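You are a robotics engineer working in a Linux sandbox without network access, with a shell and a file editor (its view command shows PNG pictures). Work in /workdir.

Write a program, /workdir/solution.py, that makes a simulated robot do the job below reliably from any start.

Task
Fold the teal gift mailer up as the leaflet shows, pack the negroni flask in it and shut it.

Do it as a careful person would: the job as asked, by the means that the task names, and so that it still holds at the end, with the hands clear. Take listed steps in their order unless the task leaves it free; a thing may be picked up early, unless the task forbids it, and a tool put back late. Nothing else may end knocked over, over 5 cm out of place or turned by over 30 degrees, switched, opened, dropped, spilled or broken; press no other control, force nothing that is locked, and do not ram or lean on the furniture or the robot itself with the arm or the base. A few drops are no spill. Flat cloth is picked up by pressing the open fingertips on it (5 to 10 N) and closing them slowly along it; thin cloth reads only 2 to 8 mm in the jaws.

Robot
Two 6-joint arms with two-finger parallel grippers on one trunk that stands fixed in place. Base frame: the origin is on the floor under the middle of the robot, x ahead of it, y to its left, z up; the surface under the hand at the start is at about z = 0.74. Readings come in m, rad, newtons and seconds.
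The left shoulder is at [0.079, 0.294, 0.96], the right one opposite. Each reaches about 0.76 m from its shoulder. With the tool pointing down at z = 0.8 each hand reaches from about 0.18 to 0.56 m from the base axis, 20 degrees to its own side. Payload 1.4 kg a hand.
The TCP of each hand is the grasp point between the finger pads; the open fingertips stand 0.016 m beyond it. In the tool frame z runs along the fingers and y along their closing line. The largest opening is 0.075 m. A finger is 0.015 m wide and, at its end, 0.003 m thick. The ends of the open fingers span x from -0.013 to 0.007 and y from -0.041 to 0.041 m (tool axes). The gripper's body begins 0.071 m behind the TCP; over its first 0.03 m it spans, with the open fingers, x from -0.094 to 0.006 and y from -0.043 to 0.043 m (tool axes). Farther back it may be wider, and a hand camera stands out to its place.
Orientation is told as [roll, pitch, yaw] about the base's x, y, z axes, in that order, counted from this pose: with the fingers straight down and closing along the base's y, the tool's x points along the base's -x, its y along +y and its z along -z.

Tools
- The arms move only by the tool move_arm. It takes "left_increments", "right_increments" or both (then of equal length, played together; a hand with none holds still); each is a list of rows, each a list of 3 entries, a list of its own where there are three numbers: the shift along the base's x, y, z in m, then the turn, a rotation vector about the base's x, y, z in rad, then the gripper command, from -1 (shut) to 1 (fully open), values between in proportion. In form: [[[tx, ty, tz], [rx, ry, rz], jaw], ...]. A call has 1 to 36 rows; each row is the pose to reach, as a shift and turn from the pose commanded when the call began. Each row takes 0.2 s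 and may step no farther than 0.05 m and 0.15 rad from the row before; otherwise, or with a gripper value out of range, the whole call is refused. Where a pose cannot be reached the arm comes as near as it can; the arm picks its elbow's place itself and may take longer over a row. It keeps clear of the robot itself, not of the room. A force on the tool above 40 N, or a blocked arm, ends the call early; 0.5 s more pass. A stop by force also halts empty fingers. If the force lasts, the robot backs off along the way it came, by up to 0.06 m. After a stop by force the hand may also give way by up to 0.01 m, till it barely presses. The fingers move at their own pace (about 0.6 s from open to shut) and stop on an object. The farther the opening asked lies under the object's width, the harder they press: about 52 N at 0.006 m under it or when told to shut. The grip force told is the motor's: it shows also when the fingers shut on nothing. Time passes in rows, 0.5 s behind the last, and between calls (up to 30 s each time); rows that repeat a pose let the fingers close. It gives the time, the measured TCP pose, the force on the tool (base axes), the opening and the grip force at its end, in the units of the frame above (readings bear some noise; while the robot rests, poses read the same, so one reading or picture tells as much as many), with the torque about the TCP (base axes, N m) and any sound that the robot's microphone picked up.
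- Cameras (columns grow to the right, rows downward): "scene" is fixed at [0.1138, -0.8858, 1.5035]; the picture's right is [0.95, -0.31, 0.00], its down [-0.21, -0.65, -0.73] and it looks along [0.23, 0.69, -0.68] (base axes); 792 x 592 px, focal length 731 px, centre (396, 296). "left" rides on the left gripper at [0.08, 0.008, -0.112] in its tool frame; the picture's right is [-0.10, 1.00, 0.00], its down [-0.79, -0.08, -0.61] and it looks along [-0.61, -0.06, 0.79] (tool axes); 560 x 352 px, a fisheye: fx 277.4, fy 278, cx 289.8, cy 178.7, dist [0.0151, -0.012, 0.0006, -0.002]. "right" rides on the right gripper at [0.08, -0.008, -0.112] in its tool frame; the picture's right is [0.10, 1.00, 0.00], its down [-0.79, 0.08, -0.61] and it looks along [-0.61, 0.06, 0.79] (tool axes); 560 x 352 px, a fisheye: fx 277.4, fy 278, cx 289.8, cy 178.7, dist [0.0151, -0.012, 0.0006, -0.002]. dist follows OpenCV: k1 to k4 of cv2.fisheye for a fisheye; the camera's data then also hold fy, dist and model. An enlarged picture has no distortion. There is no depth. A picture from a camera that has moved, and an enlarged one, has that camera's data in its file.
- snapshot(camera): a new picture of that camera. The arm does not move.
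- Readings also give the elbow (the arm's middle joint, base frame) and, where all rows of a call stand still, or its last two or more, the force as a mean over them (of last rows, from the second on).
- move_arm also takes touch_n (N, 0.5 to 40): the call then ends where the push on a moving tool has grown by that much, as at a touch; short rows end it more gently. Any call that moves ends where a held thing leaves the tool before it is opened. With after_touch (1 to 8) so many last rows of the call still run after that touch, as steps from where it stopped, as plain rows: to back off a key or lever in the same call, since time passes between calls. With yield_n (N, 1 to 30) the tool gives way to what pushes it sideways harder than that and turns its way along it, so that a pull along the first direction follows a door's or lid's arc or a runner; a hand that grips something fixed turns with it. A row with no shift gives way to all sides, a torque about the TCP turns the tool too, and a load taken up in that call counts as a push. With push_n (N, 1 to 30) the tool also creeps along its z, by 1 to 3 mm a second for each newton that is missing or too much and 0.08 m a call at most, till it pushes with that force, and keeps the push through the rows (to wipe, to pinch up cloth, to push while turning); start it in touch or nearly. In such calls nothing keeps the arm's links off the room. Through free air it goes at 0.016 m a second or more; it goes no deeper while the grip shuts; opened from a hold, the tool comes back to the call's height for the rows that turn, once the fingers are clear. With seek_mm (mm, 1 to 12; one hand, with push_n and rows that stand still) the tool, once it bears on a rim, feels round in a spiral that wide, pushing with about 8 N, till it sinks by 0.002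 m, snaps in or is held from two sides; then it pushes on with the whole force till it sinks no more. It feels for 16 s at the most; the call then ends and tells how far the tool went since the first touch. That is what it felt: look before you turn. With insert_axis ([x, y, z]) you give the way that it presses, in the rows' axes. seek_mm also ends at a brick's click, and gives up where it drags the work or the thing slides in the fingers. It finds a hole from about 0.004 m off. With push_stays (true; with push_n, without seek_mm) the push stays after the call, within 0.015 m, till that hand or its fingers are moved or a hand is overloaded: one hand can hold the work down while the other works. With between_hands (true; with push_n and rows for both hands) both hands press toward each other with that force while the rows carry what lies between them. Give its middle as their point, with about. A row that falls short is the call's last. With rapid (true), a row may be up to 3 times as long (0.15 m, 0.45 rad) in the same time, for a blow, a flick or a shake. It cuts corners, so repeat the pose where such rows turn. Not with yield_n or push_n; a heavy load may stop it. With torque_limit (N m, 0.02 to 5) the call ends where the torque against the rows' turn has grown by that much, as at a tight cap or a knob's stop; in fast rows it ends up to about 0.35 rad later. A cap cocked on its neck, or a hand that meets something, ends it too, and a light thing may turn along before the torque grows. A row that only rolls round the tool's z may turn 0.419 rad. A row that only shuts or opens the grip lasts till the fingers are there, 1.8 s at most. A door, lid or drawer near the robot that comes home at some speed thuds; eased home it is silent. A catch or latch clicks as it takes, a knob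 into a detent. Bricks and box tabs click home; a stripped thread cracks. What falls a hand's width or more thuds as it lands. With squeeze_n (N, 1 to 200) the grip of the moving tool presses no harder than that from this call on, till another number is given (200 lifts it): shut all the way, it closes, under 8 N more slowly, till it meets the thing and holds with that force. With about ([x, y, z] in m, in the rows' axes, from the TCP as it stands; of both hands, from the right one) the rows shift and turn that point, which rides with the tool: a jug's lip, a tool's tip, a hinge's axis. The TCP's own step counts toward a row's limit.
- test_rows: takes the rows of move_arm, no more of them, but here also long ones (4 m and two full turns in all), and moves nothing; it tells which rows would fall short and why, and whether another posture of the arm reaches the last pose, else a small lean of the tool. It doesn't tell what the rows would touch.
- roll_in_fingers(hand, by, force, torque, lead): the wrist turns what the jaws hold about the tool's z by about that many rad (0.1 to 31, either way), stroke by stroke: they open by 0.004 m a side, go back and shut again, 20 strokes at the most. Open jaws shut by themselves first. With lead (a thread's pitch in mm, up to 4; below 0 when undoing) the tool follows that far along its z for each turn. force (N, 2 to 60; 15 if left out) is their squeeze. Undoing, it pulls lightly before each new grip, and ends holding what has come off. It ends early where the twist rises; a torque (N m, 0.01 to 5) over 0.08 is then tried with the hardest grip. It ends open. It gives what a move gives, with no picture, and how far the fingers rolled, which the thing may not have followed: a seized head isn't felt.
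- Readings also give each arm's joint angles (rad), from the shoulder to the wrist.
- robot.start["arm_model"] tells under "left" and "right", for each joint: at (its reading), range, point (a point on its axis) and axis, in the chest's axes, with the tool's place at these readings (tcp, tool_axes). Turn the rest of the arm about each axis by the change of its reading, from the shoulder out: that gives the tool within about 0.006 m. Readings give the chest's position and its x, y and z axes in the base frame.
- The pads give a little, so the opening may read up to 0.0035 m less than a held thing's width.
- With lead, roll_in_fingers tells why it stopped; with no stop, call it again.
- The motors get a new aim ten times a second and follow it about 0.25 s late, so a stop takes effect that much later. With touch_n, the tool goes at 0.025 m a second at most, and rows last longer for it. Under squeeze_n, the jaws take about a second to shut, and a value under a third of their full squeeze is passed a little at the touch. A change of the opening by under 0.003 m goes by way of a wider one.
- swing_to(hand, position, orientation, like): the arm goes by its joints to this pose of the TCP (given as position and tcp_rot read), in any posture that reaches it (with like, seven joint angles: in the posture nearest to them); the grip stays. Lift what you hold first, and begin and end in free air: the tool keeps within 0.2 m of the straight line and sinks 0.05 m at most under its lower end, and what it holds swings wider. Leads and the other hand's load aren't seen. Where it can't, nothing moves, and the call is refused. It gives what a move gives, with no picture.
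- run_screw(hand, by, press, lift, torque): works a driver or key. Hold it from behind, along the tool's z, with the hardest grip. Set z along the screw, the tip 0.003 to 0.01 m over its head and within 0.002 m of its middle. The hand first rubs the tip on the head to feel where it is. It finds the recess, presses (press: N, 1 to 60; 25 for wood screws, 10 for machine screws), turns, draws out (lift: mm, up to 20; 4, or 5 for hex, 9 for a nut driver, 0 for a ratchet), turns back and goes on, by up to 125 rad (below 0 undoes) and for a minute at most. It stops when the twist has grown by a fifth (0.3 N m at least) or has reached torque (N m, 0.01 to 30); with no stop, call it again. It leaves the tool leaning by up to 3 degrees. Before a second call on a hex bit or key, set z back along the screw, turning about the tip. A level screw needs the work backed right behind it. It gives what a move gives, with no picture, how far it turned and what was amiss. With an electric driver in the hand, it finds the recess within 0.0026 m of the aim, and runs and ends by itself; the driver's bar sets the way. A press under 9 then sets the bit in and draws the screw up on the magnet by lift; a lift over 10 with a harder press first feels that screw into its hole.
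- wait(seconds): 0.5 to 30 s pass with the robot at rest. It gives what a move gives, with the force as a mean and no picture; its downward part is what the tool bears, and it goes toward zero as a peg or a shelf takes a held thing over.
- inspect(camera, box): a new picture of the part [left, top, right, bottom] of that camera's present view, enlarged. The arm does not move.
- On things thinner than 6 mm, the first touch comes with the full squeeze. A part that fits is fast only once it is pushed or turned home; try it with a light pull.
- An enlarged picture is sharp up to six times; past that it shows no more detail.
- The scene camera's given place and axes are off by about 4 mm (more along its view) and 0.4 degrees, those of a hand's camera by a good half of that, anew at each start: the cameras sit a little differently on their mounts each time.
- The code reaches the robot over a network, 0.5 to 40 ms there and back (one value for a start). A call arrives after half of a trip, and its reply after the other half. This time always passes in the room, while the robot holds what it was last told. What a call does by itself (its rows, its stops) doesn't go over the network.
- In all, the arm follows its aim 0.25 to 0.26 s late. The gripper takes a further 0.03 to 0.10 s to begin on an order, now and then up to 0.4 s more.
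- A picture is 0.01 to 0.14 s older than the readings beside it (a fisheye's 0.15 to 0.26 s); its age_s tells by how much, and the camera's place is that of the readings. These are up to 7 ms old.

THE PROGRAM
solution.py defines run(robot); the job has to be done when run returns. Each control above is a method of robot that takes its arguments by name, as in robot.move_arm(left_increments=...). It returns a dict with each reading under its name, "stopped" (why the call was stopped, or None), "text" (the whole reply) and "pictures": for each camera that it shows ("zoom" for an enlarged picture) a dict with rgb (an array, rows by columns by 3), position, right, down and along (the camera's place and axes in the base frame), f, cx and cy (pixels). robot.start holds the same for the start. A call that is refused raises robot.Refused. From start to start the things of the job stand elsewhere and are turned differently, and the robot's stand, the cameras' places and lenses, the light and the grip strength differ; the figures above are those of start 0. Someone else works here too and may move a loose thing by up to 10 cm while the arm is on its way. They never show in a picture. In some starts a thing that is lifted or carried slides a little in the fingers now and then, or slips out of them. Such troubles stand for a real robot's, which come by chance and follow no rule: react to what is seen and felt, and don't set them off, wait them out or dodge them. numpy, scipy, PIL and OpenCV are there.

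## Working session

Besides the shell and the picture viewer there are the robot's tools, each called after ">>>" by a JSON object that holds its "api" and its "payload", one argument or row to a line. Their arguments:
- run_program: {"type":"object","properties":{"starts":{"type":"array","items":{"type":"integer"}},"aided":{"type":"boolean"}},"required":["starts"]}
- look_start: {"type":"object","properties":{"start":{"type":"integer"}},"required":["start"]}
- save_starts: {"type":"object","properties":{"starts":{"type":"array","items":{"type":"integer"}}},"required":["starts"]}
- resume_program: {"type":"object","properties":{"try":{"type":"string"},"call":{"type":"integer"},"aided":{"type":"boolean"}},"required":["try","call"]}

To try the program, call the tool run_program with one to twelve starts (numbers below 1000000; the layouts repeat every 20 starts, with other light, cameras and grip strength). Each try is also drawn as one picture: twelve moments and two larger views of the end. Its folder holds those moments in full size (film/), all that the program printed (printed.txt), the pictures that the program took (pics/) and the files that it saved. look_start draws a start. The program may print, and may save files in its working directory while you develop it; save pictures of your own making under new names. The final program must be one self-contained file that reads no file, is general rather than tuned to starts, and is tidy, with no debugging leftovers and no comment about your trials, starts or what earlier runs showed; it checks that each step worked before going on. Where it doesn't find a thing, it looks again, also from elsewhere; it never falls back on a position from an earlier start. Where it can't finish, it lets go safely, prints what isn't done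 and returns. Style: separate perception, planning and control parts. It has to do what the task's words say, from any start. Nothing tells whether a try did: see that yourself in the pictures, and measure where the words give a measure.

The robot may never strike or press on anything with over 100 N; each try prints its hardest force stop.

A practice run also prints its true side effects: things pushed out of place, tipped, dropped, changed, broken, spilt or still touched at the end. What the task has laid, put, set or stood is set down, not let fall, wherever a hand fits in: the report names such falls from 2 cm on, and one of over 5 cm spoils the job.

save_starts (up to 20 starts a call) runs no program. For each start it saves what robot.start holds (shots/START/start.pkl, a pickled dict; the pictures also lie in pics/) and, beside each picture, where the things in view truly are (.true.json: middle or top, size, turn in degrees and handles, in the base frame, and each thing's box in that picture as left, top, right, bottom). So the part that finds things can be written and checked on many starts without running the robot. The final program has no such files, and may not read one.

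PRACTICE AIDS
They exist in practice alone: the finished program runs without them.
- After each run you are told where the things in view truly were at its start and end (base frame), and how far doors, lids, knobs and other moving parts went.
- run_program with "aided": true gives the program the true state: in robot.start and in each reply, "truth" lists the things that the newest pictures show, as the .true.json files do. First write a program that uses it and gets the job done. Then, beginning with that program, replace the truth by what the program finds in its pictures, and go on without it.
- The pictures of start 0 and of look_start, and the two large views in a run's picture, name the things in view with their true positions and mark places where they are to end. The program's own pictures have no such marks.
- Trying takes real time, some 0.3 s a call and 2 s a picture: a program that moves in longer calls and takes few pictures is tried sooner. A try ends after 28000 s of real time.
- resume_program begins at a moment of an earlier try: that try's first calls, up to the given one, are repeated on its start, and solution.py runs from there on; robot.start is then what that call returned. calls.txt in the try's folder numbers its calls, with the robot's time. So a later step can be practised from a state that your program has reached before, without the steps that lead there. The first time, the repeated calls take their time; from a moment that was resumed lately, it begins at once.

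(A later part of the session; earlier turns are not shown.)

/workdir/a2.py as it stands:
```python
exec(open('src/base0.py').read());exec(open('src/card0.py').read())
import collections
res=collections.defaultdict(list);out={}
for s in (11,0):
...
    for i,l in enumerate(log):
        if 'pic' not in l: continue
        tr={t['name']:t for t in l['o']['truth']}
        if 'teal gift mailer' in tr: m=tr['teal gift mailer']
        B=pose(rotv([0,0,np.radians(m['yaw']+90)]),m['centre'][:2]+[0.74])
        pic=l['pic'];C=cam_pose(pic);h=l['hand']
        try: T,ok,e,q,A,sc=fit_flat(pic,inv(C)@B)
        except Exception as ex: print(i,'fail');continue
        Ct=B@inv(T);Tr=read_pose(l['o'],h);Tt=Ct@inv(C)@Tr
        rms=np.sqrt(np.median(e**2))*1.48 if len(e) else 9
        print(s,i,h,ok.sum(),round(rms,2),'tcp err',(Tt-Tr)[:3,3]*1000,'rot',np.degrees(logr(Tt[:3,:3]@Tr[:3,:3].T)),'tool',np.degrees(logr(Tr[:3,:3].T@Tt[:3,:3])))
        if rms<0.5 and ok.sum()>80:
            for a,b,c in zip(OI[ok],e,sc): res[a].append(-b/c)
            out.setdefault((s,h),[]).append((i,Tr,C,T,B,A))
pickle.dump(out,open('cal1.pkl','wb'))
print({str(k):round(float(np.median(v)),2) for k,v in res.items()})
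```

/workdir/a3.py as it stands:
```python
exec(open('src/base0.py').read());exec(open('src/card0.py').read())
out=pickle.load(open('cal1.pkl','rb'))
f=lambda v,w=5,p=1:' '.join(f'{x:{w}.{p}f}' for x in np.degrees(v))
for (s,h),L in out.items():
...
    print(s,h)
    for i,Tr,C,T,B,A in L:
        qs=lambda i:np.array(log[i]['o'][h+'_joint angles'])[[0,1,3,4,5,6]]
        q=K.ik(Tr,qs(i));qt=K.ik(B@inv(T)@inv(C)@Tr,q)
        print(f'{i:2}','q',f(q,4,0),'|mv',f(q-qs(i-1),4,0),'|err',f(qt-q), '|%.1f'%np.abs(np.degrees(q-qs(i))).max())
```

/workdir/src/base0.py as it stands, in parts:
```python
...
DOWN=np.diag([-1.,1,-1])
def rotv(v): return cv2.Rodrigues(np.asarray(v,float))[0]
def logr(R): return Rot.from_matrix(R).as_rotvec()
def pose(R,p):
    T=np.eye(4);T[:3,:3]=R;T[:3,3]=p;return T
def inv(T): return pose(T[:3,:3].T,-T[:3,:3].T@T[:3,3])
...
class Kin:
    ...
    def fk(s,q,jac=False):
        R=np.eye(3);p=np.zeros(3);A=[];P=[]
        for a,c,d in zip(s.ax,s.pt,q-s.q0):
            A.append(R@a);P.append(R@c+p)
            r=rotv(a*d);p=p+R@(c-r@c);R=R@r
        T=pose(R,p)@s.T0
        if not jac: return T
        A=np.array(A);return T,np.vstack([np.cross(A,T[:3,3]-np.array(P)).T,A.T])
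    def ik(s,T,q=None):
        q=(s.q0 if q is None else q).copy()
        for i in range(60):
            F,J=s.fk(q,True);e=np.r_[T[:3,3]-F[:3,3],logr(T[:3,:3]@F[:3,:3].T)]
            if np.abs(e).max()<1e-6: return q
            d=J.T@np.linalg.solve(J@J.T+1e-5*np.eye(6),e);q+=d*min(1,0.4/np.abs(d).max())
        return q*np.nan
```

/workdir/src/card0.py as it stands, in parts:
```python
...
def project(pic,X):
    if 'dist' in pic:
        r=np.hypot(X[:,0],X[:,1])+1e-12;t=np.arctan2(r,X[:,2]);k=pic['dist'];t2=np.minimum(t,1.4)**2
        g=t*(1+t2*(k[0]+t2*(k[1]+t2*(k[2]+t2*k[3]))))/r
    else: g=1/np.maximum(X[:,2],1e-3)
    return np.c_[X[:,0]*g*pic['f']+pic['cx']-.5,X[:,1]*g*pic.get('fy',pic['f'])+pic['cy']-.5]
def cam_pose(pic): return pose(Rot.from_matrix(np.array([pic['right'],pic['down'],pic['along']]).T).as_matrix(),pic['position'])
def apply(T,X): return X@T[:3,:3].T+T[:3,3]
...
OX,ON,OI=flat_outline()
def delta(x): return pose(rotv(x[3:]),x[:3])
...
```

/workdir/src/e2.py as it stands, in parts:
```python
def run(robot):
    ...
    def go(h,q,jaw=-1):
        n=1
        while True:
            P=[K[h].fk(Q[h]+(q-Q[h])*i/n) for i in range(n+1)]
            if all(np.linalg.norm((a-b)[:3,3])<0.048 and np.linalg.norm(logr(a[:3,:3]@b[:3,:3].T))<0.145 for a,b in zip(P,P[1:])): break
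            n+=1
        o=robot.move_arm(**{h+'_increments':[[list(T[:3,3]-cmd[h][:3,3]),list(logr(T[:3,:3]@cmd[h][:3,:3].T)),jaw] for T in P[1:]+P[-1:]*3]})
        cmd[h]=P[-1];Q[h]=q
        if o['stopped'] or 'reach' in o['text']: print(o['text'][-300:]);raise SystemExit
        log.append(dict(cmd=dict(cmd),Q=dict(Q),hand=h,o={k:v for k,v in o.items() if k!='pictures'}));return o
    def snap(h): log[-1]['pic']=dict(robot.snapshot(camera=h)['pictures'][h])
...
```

>>> {"api": "run_program", "payload": {
  "starts": [0,11],
  "aided": true
}}

```text
start 0: the program ran to its end; ended at 48 s after 26 calls; force stops 0; side effects: none; picture: runs/005_start0/film.png
truly, at the start (base frame, m): teal gift mailer middle [0.29, -0.026, 0.741], turned -94.0 degrees; negroni flask middle [0.45, 0.341, 0.753], turned 97.0 degrees; teal gift mailer inside top [0.294, -0.026, 0.743], turned -94.0 degrees; teal gift mailer left inner wall middle [0.303, 0.156, 0.741], turned to 0.0 degrees (shut 90.0, open 0.0); teal gift mailer left wall top middle [0.301, 0.126, 0.741], turned to 0.0 degrees (shut 90.0, open 0.0); teal gift mailer left outer wall middle [0.299, 0.095, 0.741], turned to -0.0 degrees (shut 90.0, open 0.0); teal gift mailer left back ear middle [0.378, 0.082, 0.741], turned to 0.0 degrees (shut 90.0, open 0.0); teal gift mailer right outer wall middle [0.282, -0.146, 0.741], turned to -0.0 degrees (shut 90.0, open 0.0); teal gift mailer right front ear middle [0.203, -0.133, 0.741], turned to -0.0 degrees (shut 90.0, open 0.0); teal gift mailer front wall middle [0.209, -0.02, 0.741], turned to 0.0 degrees (shut 90.0, open 0.0); teal gift mailer left front ear middle [0.218, 0.093, 0.741], turned to -0.0 degrees (shut 90.0, open 0.0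); teal gift mailer right wall top middle [0.28, -0.177, 0.741], turned to 0.0 degrees (shut 90.0, open 0.0); teal gift mailer left lid wing middle [0.459, 0.065, 0.741], turned to 0.0 degrees (shut 90.0, open 0.0); teal gift mailer right back ear middle [0.363, -0.144, 0.741], turned to 0.0 degrees (shut 90.0, open 0.0); teal gift mailer back wall middle [0.372, -0.031, 0.741], turned to -0.0 degrees (shut 90.0, open 0.0); teal gift mailer right inner wall middle [0.278, -0.207, 0.741], turned to 0.0 degrees (shut 90.0, open 0.0)
truly, at the end (base frame, m): teal gift mailer middle [0.29, -0.026, 0.741], turned -94.0 degrees; negroni flask middle [0.45, 0.341, 0.753], turned 97.0 degrees; teal gift mailer inside top [0.294, -0.026, 0.743], turned -94.0 degrees; teal gift mailer lid middle [0.451, -0.037, 0.741], turned to -0.0 degrees (shut 90.0, open 0.0); teal gift mailer tuck flap middle [0.528, -0.042, 0.741], turned to -0.0 degrees (shut 90.0, open 0.0); teal gift mailer back wall middle [0.372, -0.031, 0.741], turned to -0.0 degrees (shut 90.0, open 0.0); teal gift mailer right lid wing middle [0.445, -0.138, 0.741], turned to 0.0 degrees (shut 90.0, open 0.0); teal gift mailer left lid wing middle [0.459, 0.065, 0.741], turned to 0.0 degrees (shut 90.0, open 0.0); teal gift mailer right back ear middle [0.363, -0.144, 0.741], turned to 0.0 degrees (shut 90.0, open 0.0); teal gift mailer left back ear middle [0.378, 0.082, 0.741], turned to 0.0 degrees (shut 90.0, open 0.0); teal gift mailer right outer wall middle [0.282, -0.146, 0.741], turned to -0.0 degrees (shut 90.0, open 0.0); teal gift mailer left outer wall middle [0.299, 0.095, 0.741], turned to -0.0 degrees (shut 90.0, open 0.0); teal gift mailer right wall top middle [0.28, -0.177, 0.741], turned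 to 0.0 degrees (shut 90.0, open 0.0); teal gift mailer left wall top middle [0.301, 0.126, 0.741], turned to 0.0 degrees (shut 90.0, open 0.0); teal gift mailer right inner wall middle [0.278, -0.207, 0.741], turned to 0.0 degrees (shut 90.0, open 0.0); teal gift mailer front wall middle [0.209, -0.02, 0.741], turned to 0.0 degrees (shut 90.0, open 0.0)
truly, parts that move: teal gift mailer left inner wall turns from 90 (shut) to 0 (open) degrees: 0 at the start, 0 to 0 on the way, 0 at the end; teal gift mailer left wall top turns from 90 (shut) to 0 (open) degrees: 0 at the start, 0 to 0 on the way, 0 at the end; teal gift mailer left outer wall turns from 90 (shut) to 0 (open) degrees: -0 at the start, -0 to -0 on the way, -0 at the end; teal gift mailer left back ear turns from 90 (shut) to 0 (open) degrees: 0 at the start, 0 to 0 on the way, 0 at the end; teal gift mailer right outer wall turns from 90 (shut) to 0 (open) degrees: -0 at the start, -0 to -0 on the way, -0 at the end; teal gift mailer right front ear turns from 90 (shut) to 0 (open) degrees: -0 at the start, -0 to -0 on the way, -0 at the end; teal gift mailer front wall turns from 90 (shut) to 0 (open) degrees: 0 at the start, 0 to 0 on the way, 0 at the end; teal gift mailer left front ear turns from 90 (shut) to 0 (open) degrees: -0 at the start, -0 to -0 on the way, -0 at the end
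ut of reach, approached as far as the arm can: row 13 (row 13: joint 4 at its end (1 is at the shoulder); short by 0.008 m and 0.07 rad)
right joints allow a turn about the tool's z of: [1.571, -0.175]
chest position: [0.0, 0.0, 0.9599]
chest axes: [[1.0, 0.0, 0.0], [0.0, 1.0, 0.0], [0.0, 0.0, 1.0]]

start 11: the simulator could not run this start; take another
```

```bash
cd /workdir; sed -i 's/004_/005_/' a2.py a3.py; python3 a2.py | tail -1 | cut -c1-10; python3 a3.py
```

```text
Traceback (most recent call last):
  File "/workdir/a2.py", line 5, in <module>
    st,log=pickle.load(open(f'runs/005_start{s}/log.pkl','rb'))
                       ~~~~^^^^^^^^^^^^^^^^^^^^^^^^^^^^^^^^^^^
FileNotFoundError: [Errno 2] No such file or directory: 'runs/005_start11/log.pkl'
Traceback (most recent call last):
  File "/workdir/a3.py", line 5, in <module>
    st,log=pickle.load(open(f'runs/005_start{s}/log.pkl','rb'));K=Kin(st,h)
                       ~~~~^^^^^^^^^^^^^^^^^^^^^^^^^^^^^^^^^^^
FileNotFoundError: [Errno 2] No such file or directory: 'runs/005_start11/log.pkl'
```

```bash
cd /workdir; cat > a4.py <<'E'
exec(open('src/base0.py').read())
st=pickle.load(open('shots/11/start.pkl','rb'))
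for h in('left','right'):
    K=Kin(st,h);print(h,K.ik(pose(DOWN,[0.3,0.36,1.0])),K.ik(pose(DOWN,[0.25,-0.33,1.0])),K.ik(pose(rotv([0,0.3,0])@DOWN,np.array([0.318,-0.037,0.741])+[0.1,0,0.12])))
# nominal model at q = (0,0,0,0,pi/2,0)
np.set_printoptions(precision=4)
for h in('left','right'):
    M=[]
    for s in range(20):
        K=Kin(pickle.load(open(f'shots/{s}/start.pkl','rb')),h)
        q=np.array([0,0,np.pi/2,0,np.pi/2,0]);R=np.eye(3);p=np.zeros(3);A=[];P=[]
        for a,c,d in zip(K.ax,K.pt,q-K.q0):
            A.append(R@a);P.append(R@c+p);r=rotv(a*d);p=p+R@(c-r@c);R=R@r
        T=K.fk(q);M.append(np.vstack([np.c_[A,P],np.c_[T[:3,:3].T,[T[:3,3]]*3]]))
    print(np.mean(M,0),np.std(M,0).max())
E
timeout 60 python3 a4.py; sed -i 's/for s in (11,0)/for s in (0,)/' a2.py;timeout 100 python3 a2.py | tail -1 | cut -c1-10; timeout 60 python3 a3.py
```

```text
left [-0.2  0.1  1.7  1.4  1.6 -0.2] [nan nan nan nan nan nan] [nan nan nan nan nan nan]
right [nan nan nan nan nan nan] [-0.1 -0.1  1.9  1.4  1.6 -0.1] [nan nan nan nan nan nan]
[[ 0.      0.     -1.      0.06    0.3     0.9191]
 [ 0.      1.      0.      0.08    0.3     0.96  ]
 [ 0.      1.     -0.      0.08    0.3     1.224 ]
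 [ 0.      1.     -0.      0.325   0.3     1.284 ]
 [-0.      0.      1.      0.399   0.3     1.3235]
 [-1.      0.     -0.      0.4343  0.3     1.284 ]
 [ 0.      0.     -1.      0.5653  0.3     1.24  ]
 [ 0.      1.      0.      0.5653  0.3     1.24  ]
 [ 1.     -0.      0.      0.5653  0.3     1.24  ]] 0.00010639172685046761
[[ 0.      0.      1.      0.06   -0.3     0.9191]
 [-0.      1.      0.      0.08   -0.3     0.96  ]
 [-0.      1.     -0.      0.08   -0.3     1.224 ]
 [-0.      1.     -0.      0.325  -0.3     1.284 ]
 [ 0.      0.     -1.      0.399  -0.3     1.3235]
 [ 1.     -0.      0.      0.4343 -0.3     1.284 ]
 [ 0.     -0.     -1.      0.5653 -0.3     1.24  ]
 [ 0.      1.     -0.      0.5653 -0.3     1.24  ]
 [ 1.     -0.      0.      0.5653 -0.3     1.24  ]] 9.990595174552224e-05
{'front3':
0 right
 1 q   62   43   73   73  109  -32 |mv   20   28   -7  -12   19  -73 |err  -0.7   2.7  -2.5   3.7   4.2  -1.3 |0.1
 2 q   50   19  108   56  120   -5 |mv  -12  -23   36  -17   12   27 |err  -0.7   2.5  -1.8   2.4   3.9  -2.1 |0.1
 3 q   44   37   79   57   79   99 |mv   -6   17  -29    0  -42  103 |err  -0.4   4.1  -5.8   6.4   4.4  -1.8 |0.1
 4 q   30   14  127   18   64   36 |mv  -15  -23   48  -39  -15  -63 |err  -0.1   3.1  -3.5   4.9   3.7  -1.4 |0.2
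 5 q   31   24  110   29   90  -84 |mv    1   10  -17   11   26 -120 |err  -0.5   2.5  -2.9   4.3   2.9  -1.4 |0.1
 6 q   33   36   85   72   77   81 |mv    2   12  -25   43  -14  164 |err  -0.4   4.1  -5.8   5.6   4.4  -1.2 |0.2
 7 q   56   28   93   48  100   97 |mv   24   -8    9  -24   23   16 |err  -0.7   3.4  -3.5   4.7   4.1  -2.2 |0.1
 8 q   16   33   93   75   68   53 |mv  -41    5   -0   27  -32  -44 |err   0.3   3.7  -5.8   5.3   3.8  -0.3 |0.1
 9 q   54   43   78   71   99  -55 |mv   39   10  -15   -4   31 -108 |err  -0.7   2.6  -2.9   4.3   4.0  -1.2 |0.1
10 q   25   44   87   70   53   47 |mv  -30    0    9   -1  -45  102 |err   0.1   3.9  -6.3   6.1   4.1  -0.8 |0.1
11 q   24   20  106   42   70   35 |mv   -1  -24   20  -28   17  -12 |err   0.5   3.3  -4.4   5.2   3.9  -0.7 |0.1
12 q   62   45   82   50  122  -23 |mv   38   25  -25    8   52  -58 |err  -0.8   2.7  -2.1   2.8   3.8  -2.3 |0.1
```

```bash
cd /workdir; cat > a5.py <<'E'
exec(open('src/base0.py').read());exec(open('src/card0.py').read())
from scipy.optimize import least_squares
np.set_printoptions(precision=2)
out=pickle.load(open('cal1.pkl','rb'))
for (s,h),L in out.items():
    st,log=pickle.load(open(f'runs/005_start{s}/log.pkl','rb'));K=Kin(st,h)
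    qs=lambda i:np.array(log[i]['o'][h+'_joint angles'])[[0,1,3,4,5,6]]
    Ms=[inv(l[1])@l[2] for l in L];M=pose(Rot.from_matrix([m[:3,:3] for m in Ms]).mean().as_matrix(),np.mean([m[:3,3] for m in Ms],0))
    print(np.round(M,4).tolist())
    Q=[K.ik(l[2]@inv(M),qs(l[0])) for l in L]
    def grav(q):
        T,J=K.fk(q,True);c=T[:3,:3]@[-0.044,0,-0.13];F=np.array([0,0,-10.]);return J.T@np.r_[F,np.cross(c,F)]
    G=[grav(q) for q in Q]
    for use in (0,1):
      def err(x):
        return np.array([(lambda E:np.r_[E[:3,3],logr(E[:3,:3])])(inv(l[3])@inv(K.fk(q+x[:6]+x[15:21]*g)@M@delta(x[6:12]))@l[4]@delta(np.r_[x[12:14],0,0,0,x[14]])) for l,q,g in zip(L,Q,G)])
      def res(x):
        return np.r_[np.concatenate([np.linalg.cholesky(l[5]).T@e/2 for l,e in zip(L,err(x))]),x/np.r_[[0.06]*6,[0.003]*3,[0.005]*3,0.0004,0.0004,0.003,[0.01 if use else 1e-6]*6]]
      r=least_squares(res,np.zeros(21),x_scale=0.01);x=r.x
      print('cost',r.cost,'dq',np.degrees(x[:6]),'cam',x[6:9]*1000,np.degrees(x[9:12]),'box',x[12:15]*1000,'comp',np.degrees(x[15:]))
      for l,q,g in zip(L,Q,G):
        Tm=K.fk(q+x[:6]+x[15:]*g);Tv=l[4]@delta(np.r_[x[12:14],0,0,0,x[14]])@inv(l[3])@inv(M@delta(x[6:12]))
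        print((Tv-Tm)[:3,3]*1000,np.degrees(logr(Tv[:3,:3]@Tm[:3,:3].T)),'true-read',(Tm-l[1])[:3,3]*1000,*(['read-cmd',np.degrees(q-log[l[0]]['Q'][h]),np.sign(q-qs(l[0]-1))] if use else []))
E
timeout 100 python3 a5.py
```

```text
[[0.0977, -0.787, -0.6091, 0.0796], [0.9952, 0.0774, 0.0596, -0.0079], [0.0002, -0.6121, 0.7908, -0.1128], [0.0, 0.0, 0.0, 1.0]]
cost 1118.3243078465343 dq [-1.64  0.65  0.81  2.55  2.79 -0.35] cam [ 2.75  0.79 -1.91] [-0.3  -0.15 -0.19] box [ -7.13  -6.4  -40.3 ] comp [-0. -0.  0.  0. -0.  0.]
[-1.17  2.96 -0.88] [-1.16 -0.72 -0.33] true-read [  8.4  -22.56   1.01]
[-1.01  2.59  0.31] [-0.77 -0.33 -0.07] true-read [  0.67 -22.37   2.29]
[-2.77  1.49 -1.43] [-1.26 -0.7   0.24] true-read [  4.93 -23.91 -13.51]
[-1.59  3.24 -1.72] [-0.81 -0.17  0.05] true-read [ -2.39 -19.84 -12.65]
[-1.17  2.68  1.48] [-0.7  -0.11 -0.29] true-read [ -6.26 -26.35  -8.09]
[-0.19  1.1  -0.08] [-0.68 -0.87 -0.04] true-read [ -2.13 -22.59  -6.82]
[-2.8   1.02 -3.1 ] [-1.33 -0.48  0.31] true-read [  8.29 -25.03 -10.99]
[-0.51  2.92  1.49] [-0.42 -0.84 -0.19] true-read [ -8.26 -17.89  -4.16]
[-1.45  2.4   0.16] [-1.07 -0.63 -0.36] true-read [  5.16 -23.68   0.32]
[-1.21  3.89 -0.76] [-0.53 -0.68  0.12] true-read [ -4.31 -18.5   -5.98]
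[-2.9   4.33  1.17] [-0.77 -0.1   0.02] true-read [ -4.51 -20.95 -10.72]
[ 0.47  2.75 -1.6 ] [-1.2  -0.4  -0.13] true-read [  7.51 -24.57   0.41]
cost 689.4058959926732 dq [-1.33  1.39 -1.59  4.19  3.01 -0.53] cam [ 2.42 -1.54  2.46] [-0.18 -0.07 -0.12] box [ -4.32  -3.28 -31.49] comp [ 0.   -0.03  0.08  1.57 -0.04  0.  ]
[-0.73  2.43 -1.17] [-1.09 -0.56 -0.29] true-read [  9.71 -17.56   6.06] read-cmd [-0.1  -0.28  0.23  0.49 -1.08  0.11] [ 1.  1. -1. -1.  1. -1.]
[-2.66  2.2  -1.17] [-0.57 -0.34  0.03] true-read [  4.38 -17.     8.  ] read-cmd [-0.37  0.24  0.02  0.06 -1.01 -1.65] [-1. -1.  1. -1.  1.  1.]
[-0.89  1.97 -1.17] [-1.08 -0.71  0.28] true-read [  5.26 -21.08  -8.69] read-cmd [-0.11 -0.4   0.39 -0.79  0.49 -1.41] [-1.  1. -1.  1. -1.  1.]
[-2.19  1.14 -1.23] [-0.41 -0.68  0.08] true-read [  0.7  -16.95  -8.66] read-cmd [-0.07  0.19 -0.03  0.07  0.29  0.12] [-1. -1.  1. -1. -1. -1.]
[-1.07  2.62  1.87] [-0.05 -0.53 -0.19] true-read [ -3.17 -22.91  -3.55] read-cmd [-0.08  0.22 -0.52  0.49 -0.49 -0.01] [ 1.  1. -1.  1.  1. -1.]
[0.63 1.11 0.39] [-0.89 -0.46 -0.04] true-read [  1.6  -18.84  -2.41] read-cmd [-0.1  -0.6   0.71 -1.    0.45 -1.01] [ 1.  1. -1.  1. -1.  1.]
[-2.43  1.52 -3.39] [-0.99 -0.56  0.31] true-read [  8.56 -21.82  -5.97] read-cmd [-0.14 -0.13  0.7  -0.62 -0.31 -1.47] [ 1. -1.  1. -1.  1.  1.]
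[-0.48  3.    2.61] [-0.59 -0.23 -0.18] true-read [ -2.37 -15.45  -0.62] read-cmd [ 0.32 -0.9   1.03 -1.61  0.05  0.55] [-1.  1. -1.  1. -1. -1.]
[-0.71  1.35  0.51] [-1.06 -0.37 -0.39] true-read [  7.79 -18.1    4.9 ] read-cmd [-0.05 -0.25  0.12  0.61 -0.72 -0.  ] [ 1.  1. -1. -1.  1. -1.]
[-0.6   1.96  0.5 ] [-0.79 -0.1   0.14] true-read [  0.62 -15.01  -2.98] read-cmd [-0.04 -0.13  0.64 -0.34  0.28 -0.98] [-1.  1.  1. -1. -1.  1.]
[-2.53  4.05  0.94] [-0.53 -0.44  0.04] true-read [ -1.93 -18.59  -5.65] read-cmd [-0.01 -0.03  0.33  0.06 -0.75  0.04] [-1. -1.  1. -1.  1. -1.]
[-0.52  2.1  -2.55] [-0.81 -0.42 -0.  ] true-read [  8.65 -19.41   5.57] read-cmd [-0.2  -0.52  0.36 -0.37 -1.19 -0.17] [ 1.  1. -1.  1.  1. -1.]
```

```bash
cd /workdir; cat > a6.py <<'E'
exec(open('src/base0.py').read());exec(open('src/card0.py').read())
import sys,itertools
np.set_printoptions(precision=2)
out=pickle.load(open('cal1.pkl','rb'))
for (s,h),L in out.items():
    st,log=pickle.load(open(f'runs/{sys.argv[1]}_start{s}/log.pkl','rb'));K=Kin(st,h)
    qs=lambda i:np.array(log[i]['o'][h+'_joint angles'])[[0,1,3,4,5,6]]
    Ms=[inv(l[1])@l[2] for l in L];M=pose(Rot.from_matrix([m[:3,:3] for m in Ms]).mean().as_matrix(),np.mean([m[:3,3] for m in Ms],0))
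    rows=[]
    for l in L:
        Tr=l[2]@inv(M);q=K.ik(Tr,qs(l[0]));Tv=l[4]@inv(l[3])@inv(M)
        T,J=K.fk(q,True);R=T[:3,:3];p=T[:3,3]
        e=np.r_[(Tv-Tr)[:3,3],logr(Tv[:3,:3]@R.T)]
        J=(J+K.fk(K.ik(Tv,q),True)[1])/2 if np.isfinite(K.ik(Tv,q)).all() else J
        c=R@[-0.044,0,-0.13];F=np.array([0,0,-10.]);g=J.T@np.r_[F,np.cross(c,F)]
        rigid=lambda R,o:np.block([[R,np.cross(R.T,p-o).T],[np.zeros((3,3)),R]])
        rows.append((e,dict(off=J*0.05,grav=J*g*0.03,gsign=J*np.tanh(g/0.05)*0.01,mv=J*np.sign(q-qs(l[0]-1))*0.01,scale=J*(q-[.6,.5,1.6,.9,1.57,0])*0.03,tool=rigid(R,p)*([.005]*3+[.04]*3),base=rigid(np.eye(3),K.pt[0])*([.005]*3+[.02]*3),cam=rigid(R,l[2][:3,3])*([.002]*3+[.004]*3),box=rigid(np.eye(3),l[4][:3,3])*[.0004,.0004,0,0,0,.004])))
    W=np.tile([1/.0005]*3+[1/.002]*3,len(L));y=np.concatenate([r[0] for r in rows])*W;res=[]
    names=['off','grav','gsign','mv','scale','tool','base']
    for n in (1,2,3,4):
      rr=[]
      for cb in itertools.combinations(names,n):
        cb=cb+('cam','box')
        A=np.vstack([np.hstack([r[1][k] for k in cb]) for r in rows])*W[:,None];H=A.T@A+np.eye(A.shape[1]);x=np.linalg.solve(H,A.T@y);e=y-A@x
        rr.append((e@e+x@x+np.linalg.slogdet(H)[1],cb[:-2],np.sqrt(((e/W).reshape(-1,6)**2).mean(0))*1000,x))
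      rr.sort(key=lambda a:a[0]);res+=rr
      for r in rr[:2]: print(s,h,round(r[0]),r[1],r[2])
    res.sort(key=lambda a:a[0]);print(res[0][1],res[0][3].reshape(-1,6))
E
timeout 100 python3 a6.py 005
```

```text
0 right 1001 ('off',) [2.04 1.86 1.74 5.46 5.8  5.46]
0 right 4450 ('base',) [ 3.11  2.43  5.59 12.09 21.14  9.75]
0 right 294 ('off', 'base') [0.84 0.71 0.47 3.03 3.76 3.44]
0 right 731 ('off', 'grav') [1.32 1.48 1.82 5.16 3.28 5.13]
0 right 233 ('off', 'gsign', 'base') [0.59 0.8  0.47 1.75 1.64 2.95]
0 right 236 ('off', 'grav', 'base') [0.65 0.73 0.42 1.84 1.47 2.94]
0 right 216 ('off', 'gsign', 'mv', 'base') [0.37 0.6  0.33 2.06 0.89 1.54]
0 right 223 ('off', 'grav', 'mv', 'base') [0.43 0.56 0.35 2.12 0.64 1.59]
('off', 'gsign', 'mv', 'base') [[ 0.09  0.51 -0.14  1.47  0.91 -0.13]
 [ 0.    0.1  -0.03  0.42  0.16 -0.01]
 [-0.11  0.05  0.2   0.04 -0.24 -0.23]
 [ 3.1   0.15 -0.9  -0.29 -1.48  0.18]
 [ 0.07  1.27  0.    0.06 -1.08 -0.3 ]
 [ 0.25  0.01  0.    0.    0.    0.69]]
```

```bash
cd /workdir; cat > a7.py <<'E'
exec(open('src/base0.py').read());exec(open('src/card0.py').read())
S=380
xs=0.9-np.arange(int(0.9*S))/S;ys=0.5-np.arange(int(1.05*S))/S
X,Y=np.meshgrid(xs,ys,indexing='ij');P=np.c_[X.ravel(),Y.ravel(),np.full(X.size,0.74)]
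T=[]
for s in range(20):
    st=pickle.load(open(f'shots/{s}/start.pkl','rb'));p=st['pictures']['scene']
    q=project(p,apply(inv(cam_pose(p)),P)).astype('f').reshape(X.shape+(2,))
    w=cv2.remap(p['rgb'],q[...,0],q[...,1],cv2.INTER_LINEAR)
    px=lambda x,y:(int((0.5-y)*S),int((0.9-x)*S))
    for y in(-.3,.3): cv2.circle(w,px(0.06,y),int(.53*S),(255,255,0),1)
    for x in OX: cv2.circle(w,px(x[0]+0.33,x[1]),0,(255,0,0),1)
    cv2.putText(w,str(s),(5,20),0,.7,(255,255,0),2);T.append(w)
cv2.imwrite('pics/m.png',np.vstack([np.hstack(T[i:i+5]) for i in range(0,20,5)])[...,::-1])
E
timeout 100 python3 a7.py
```

```text
(no output)
```

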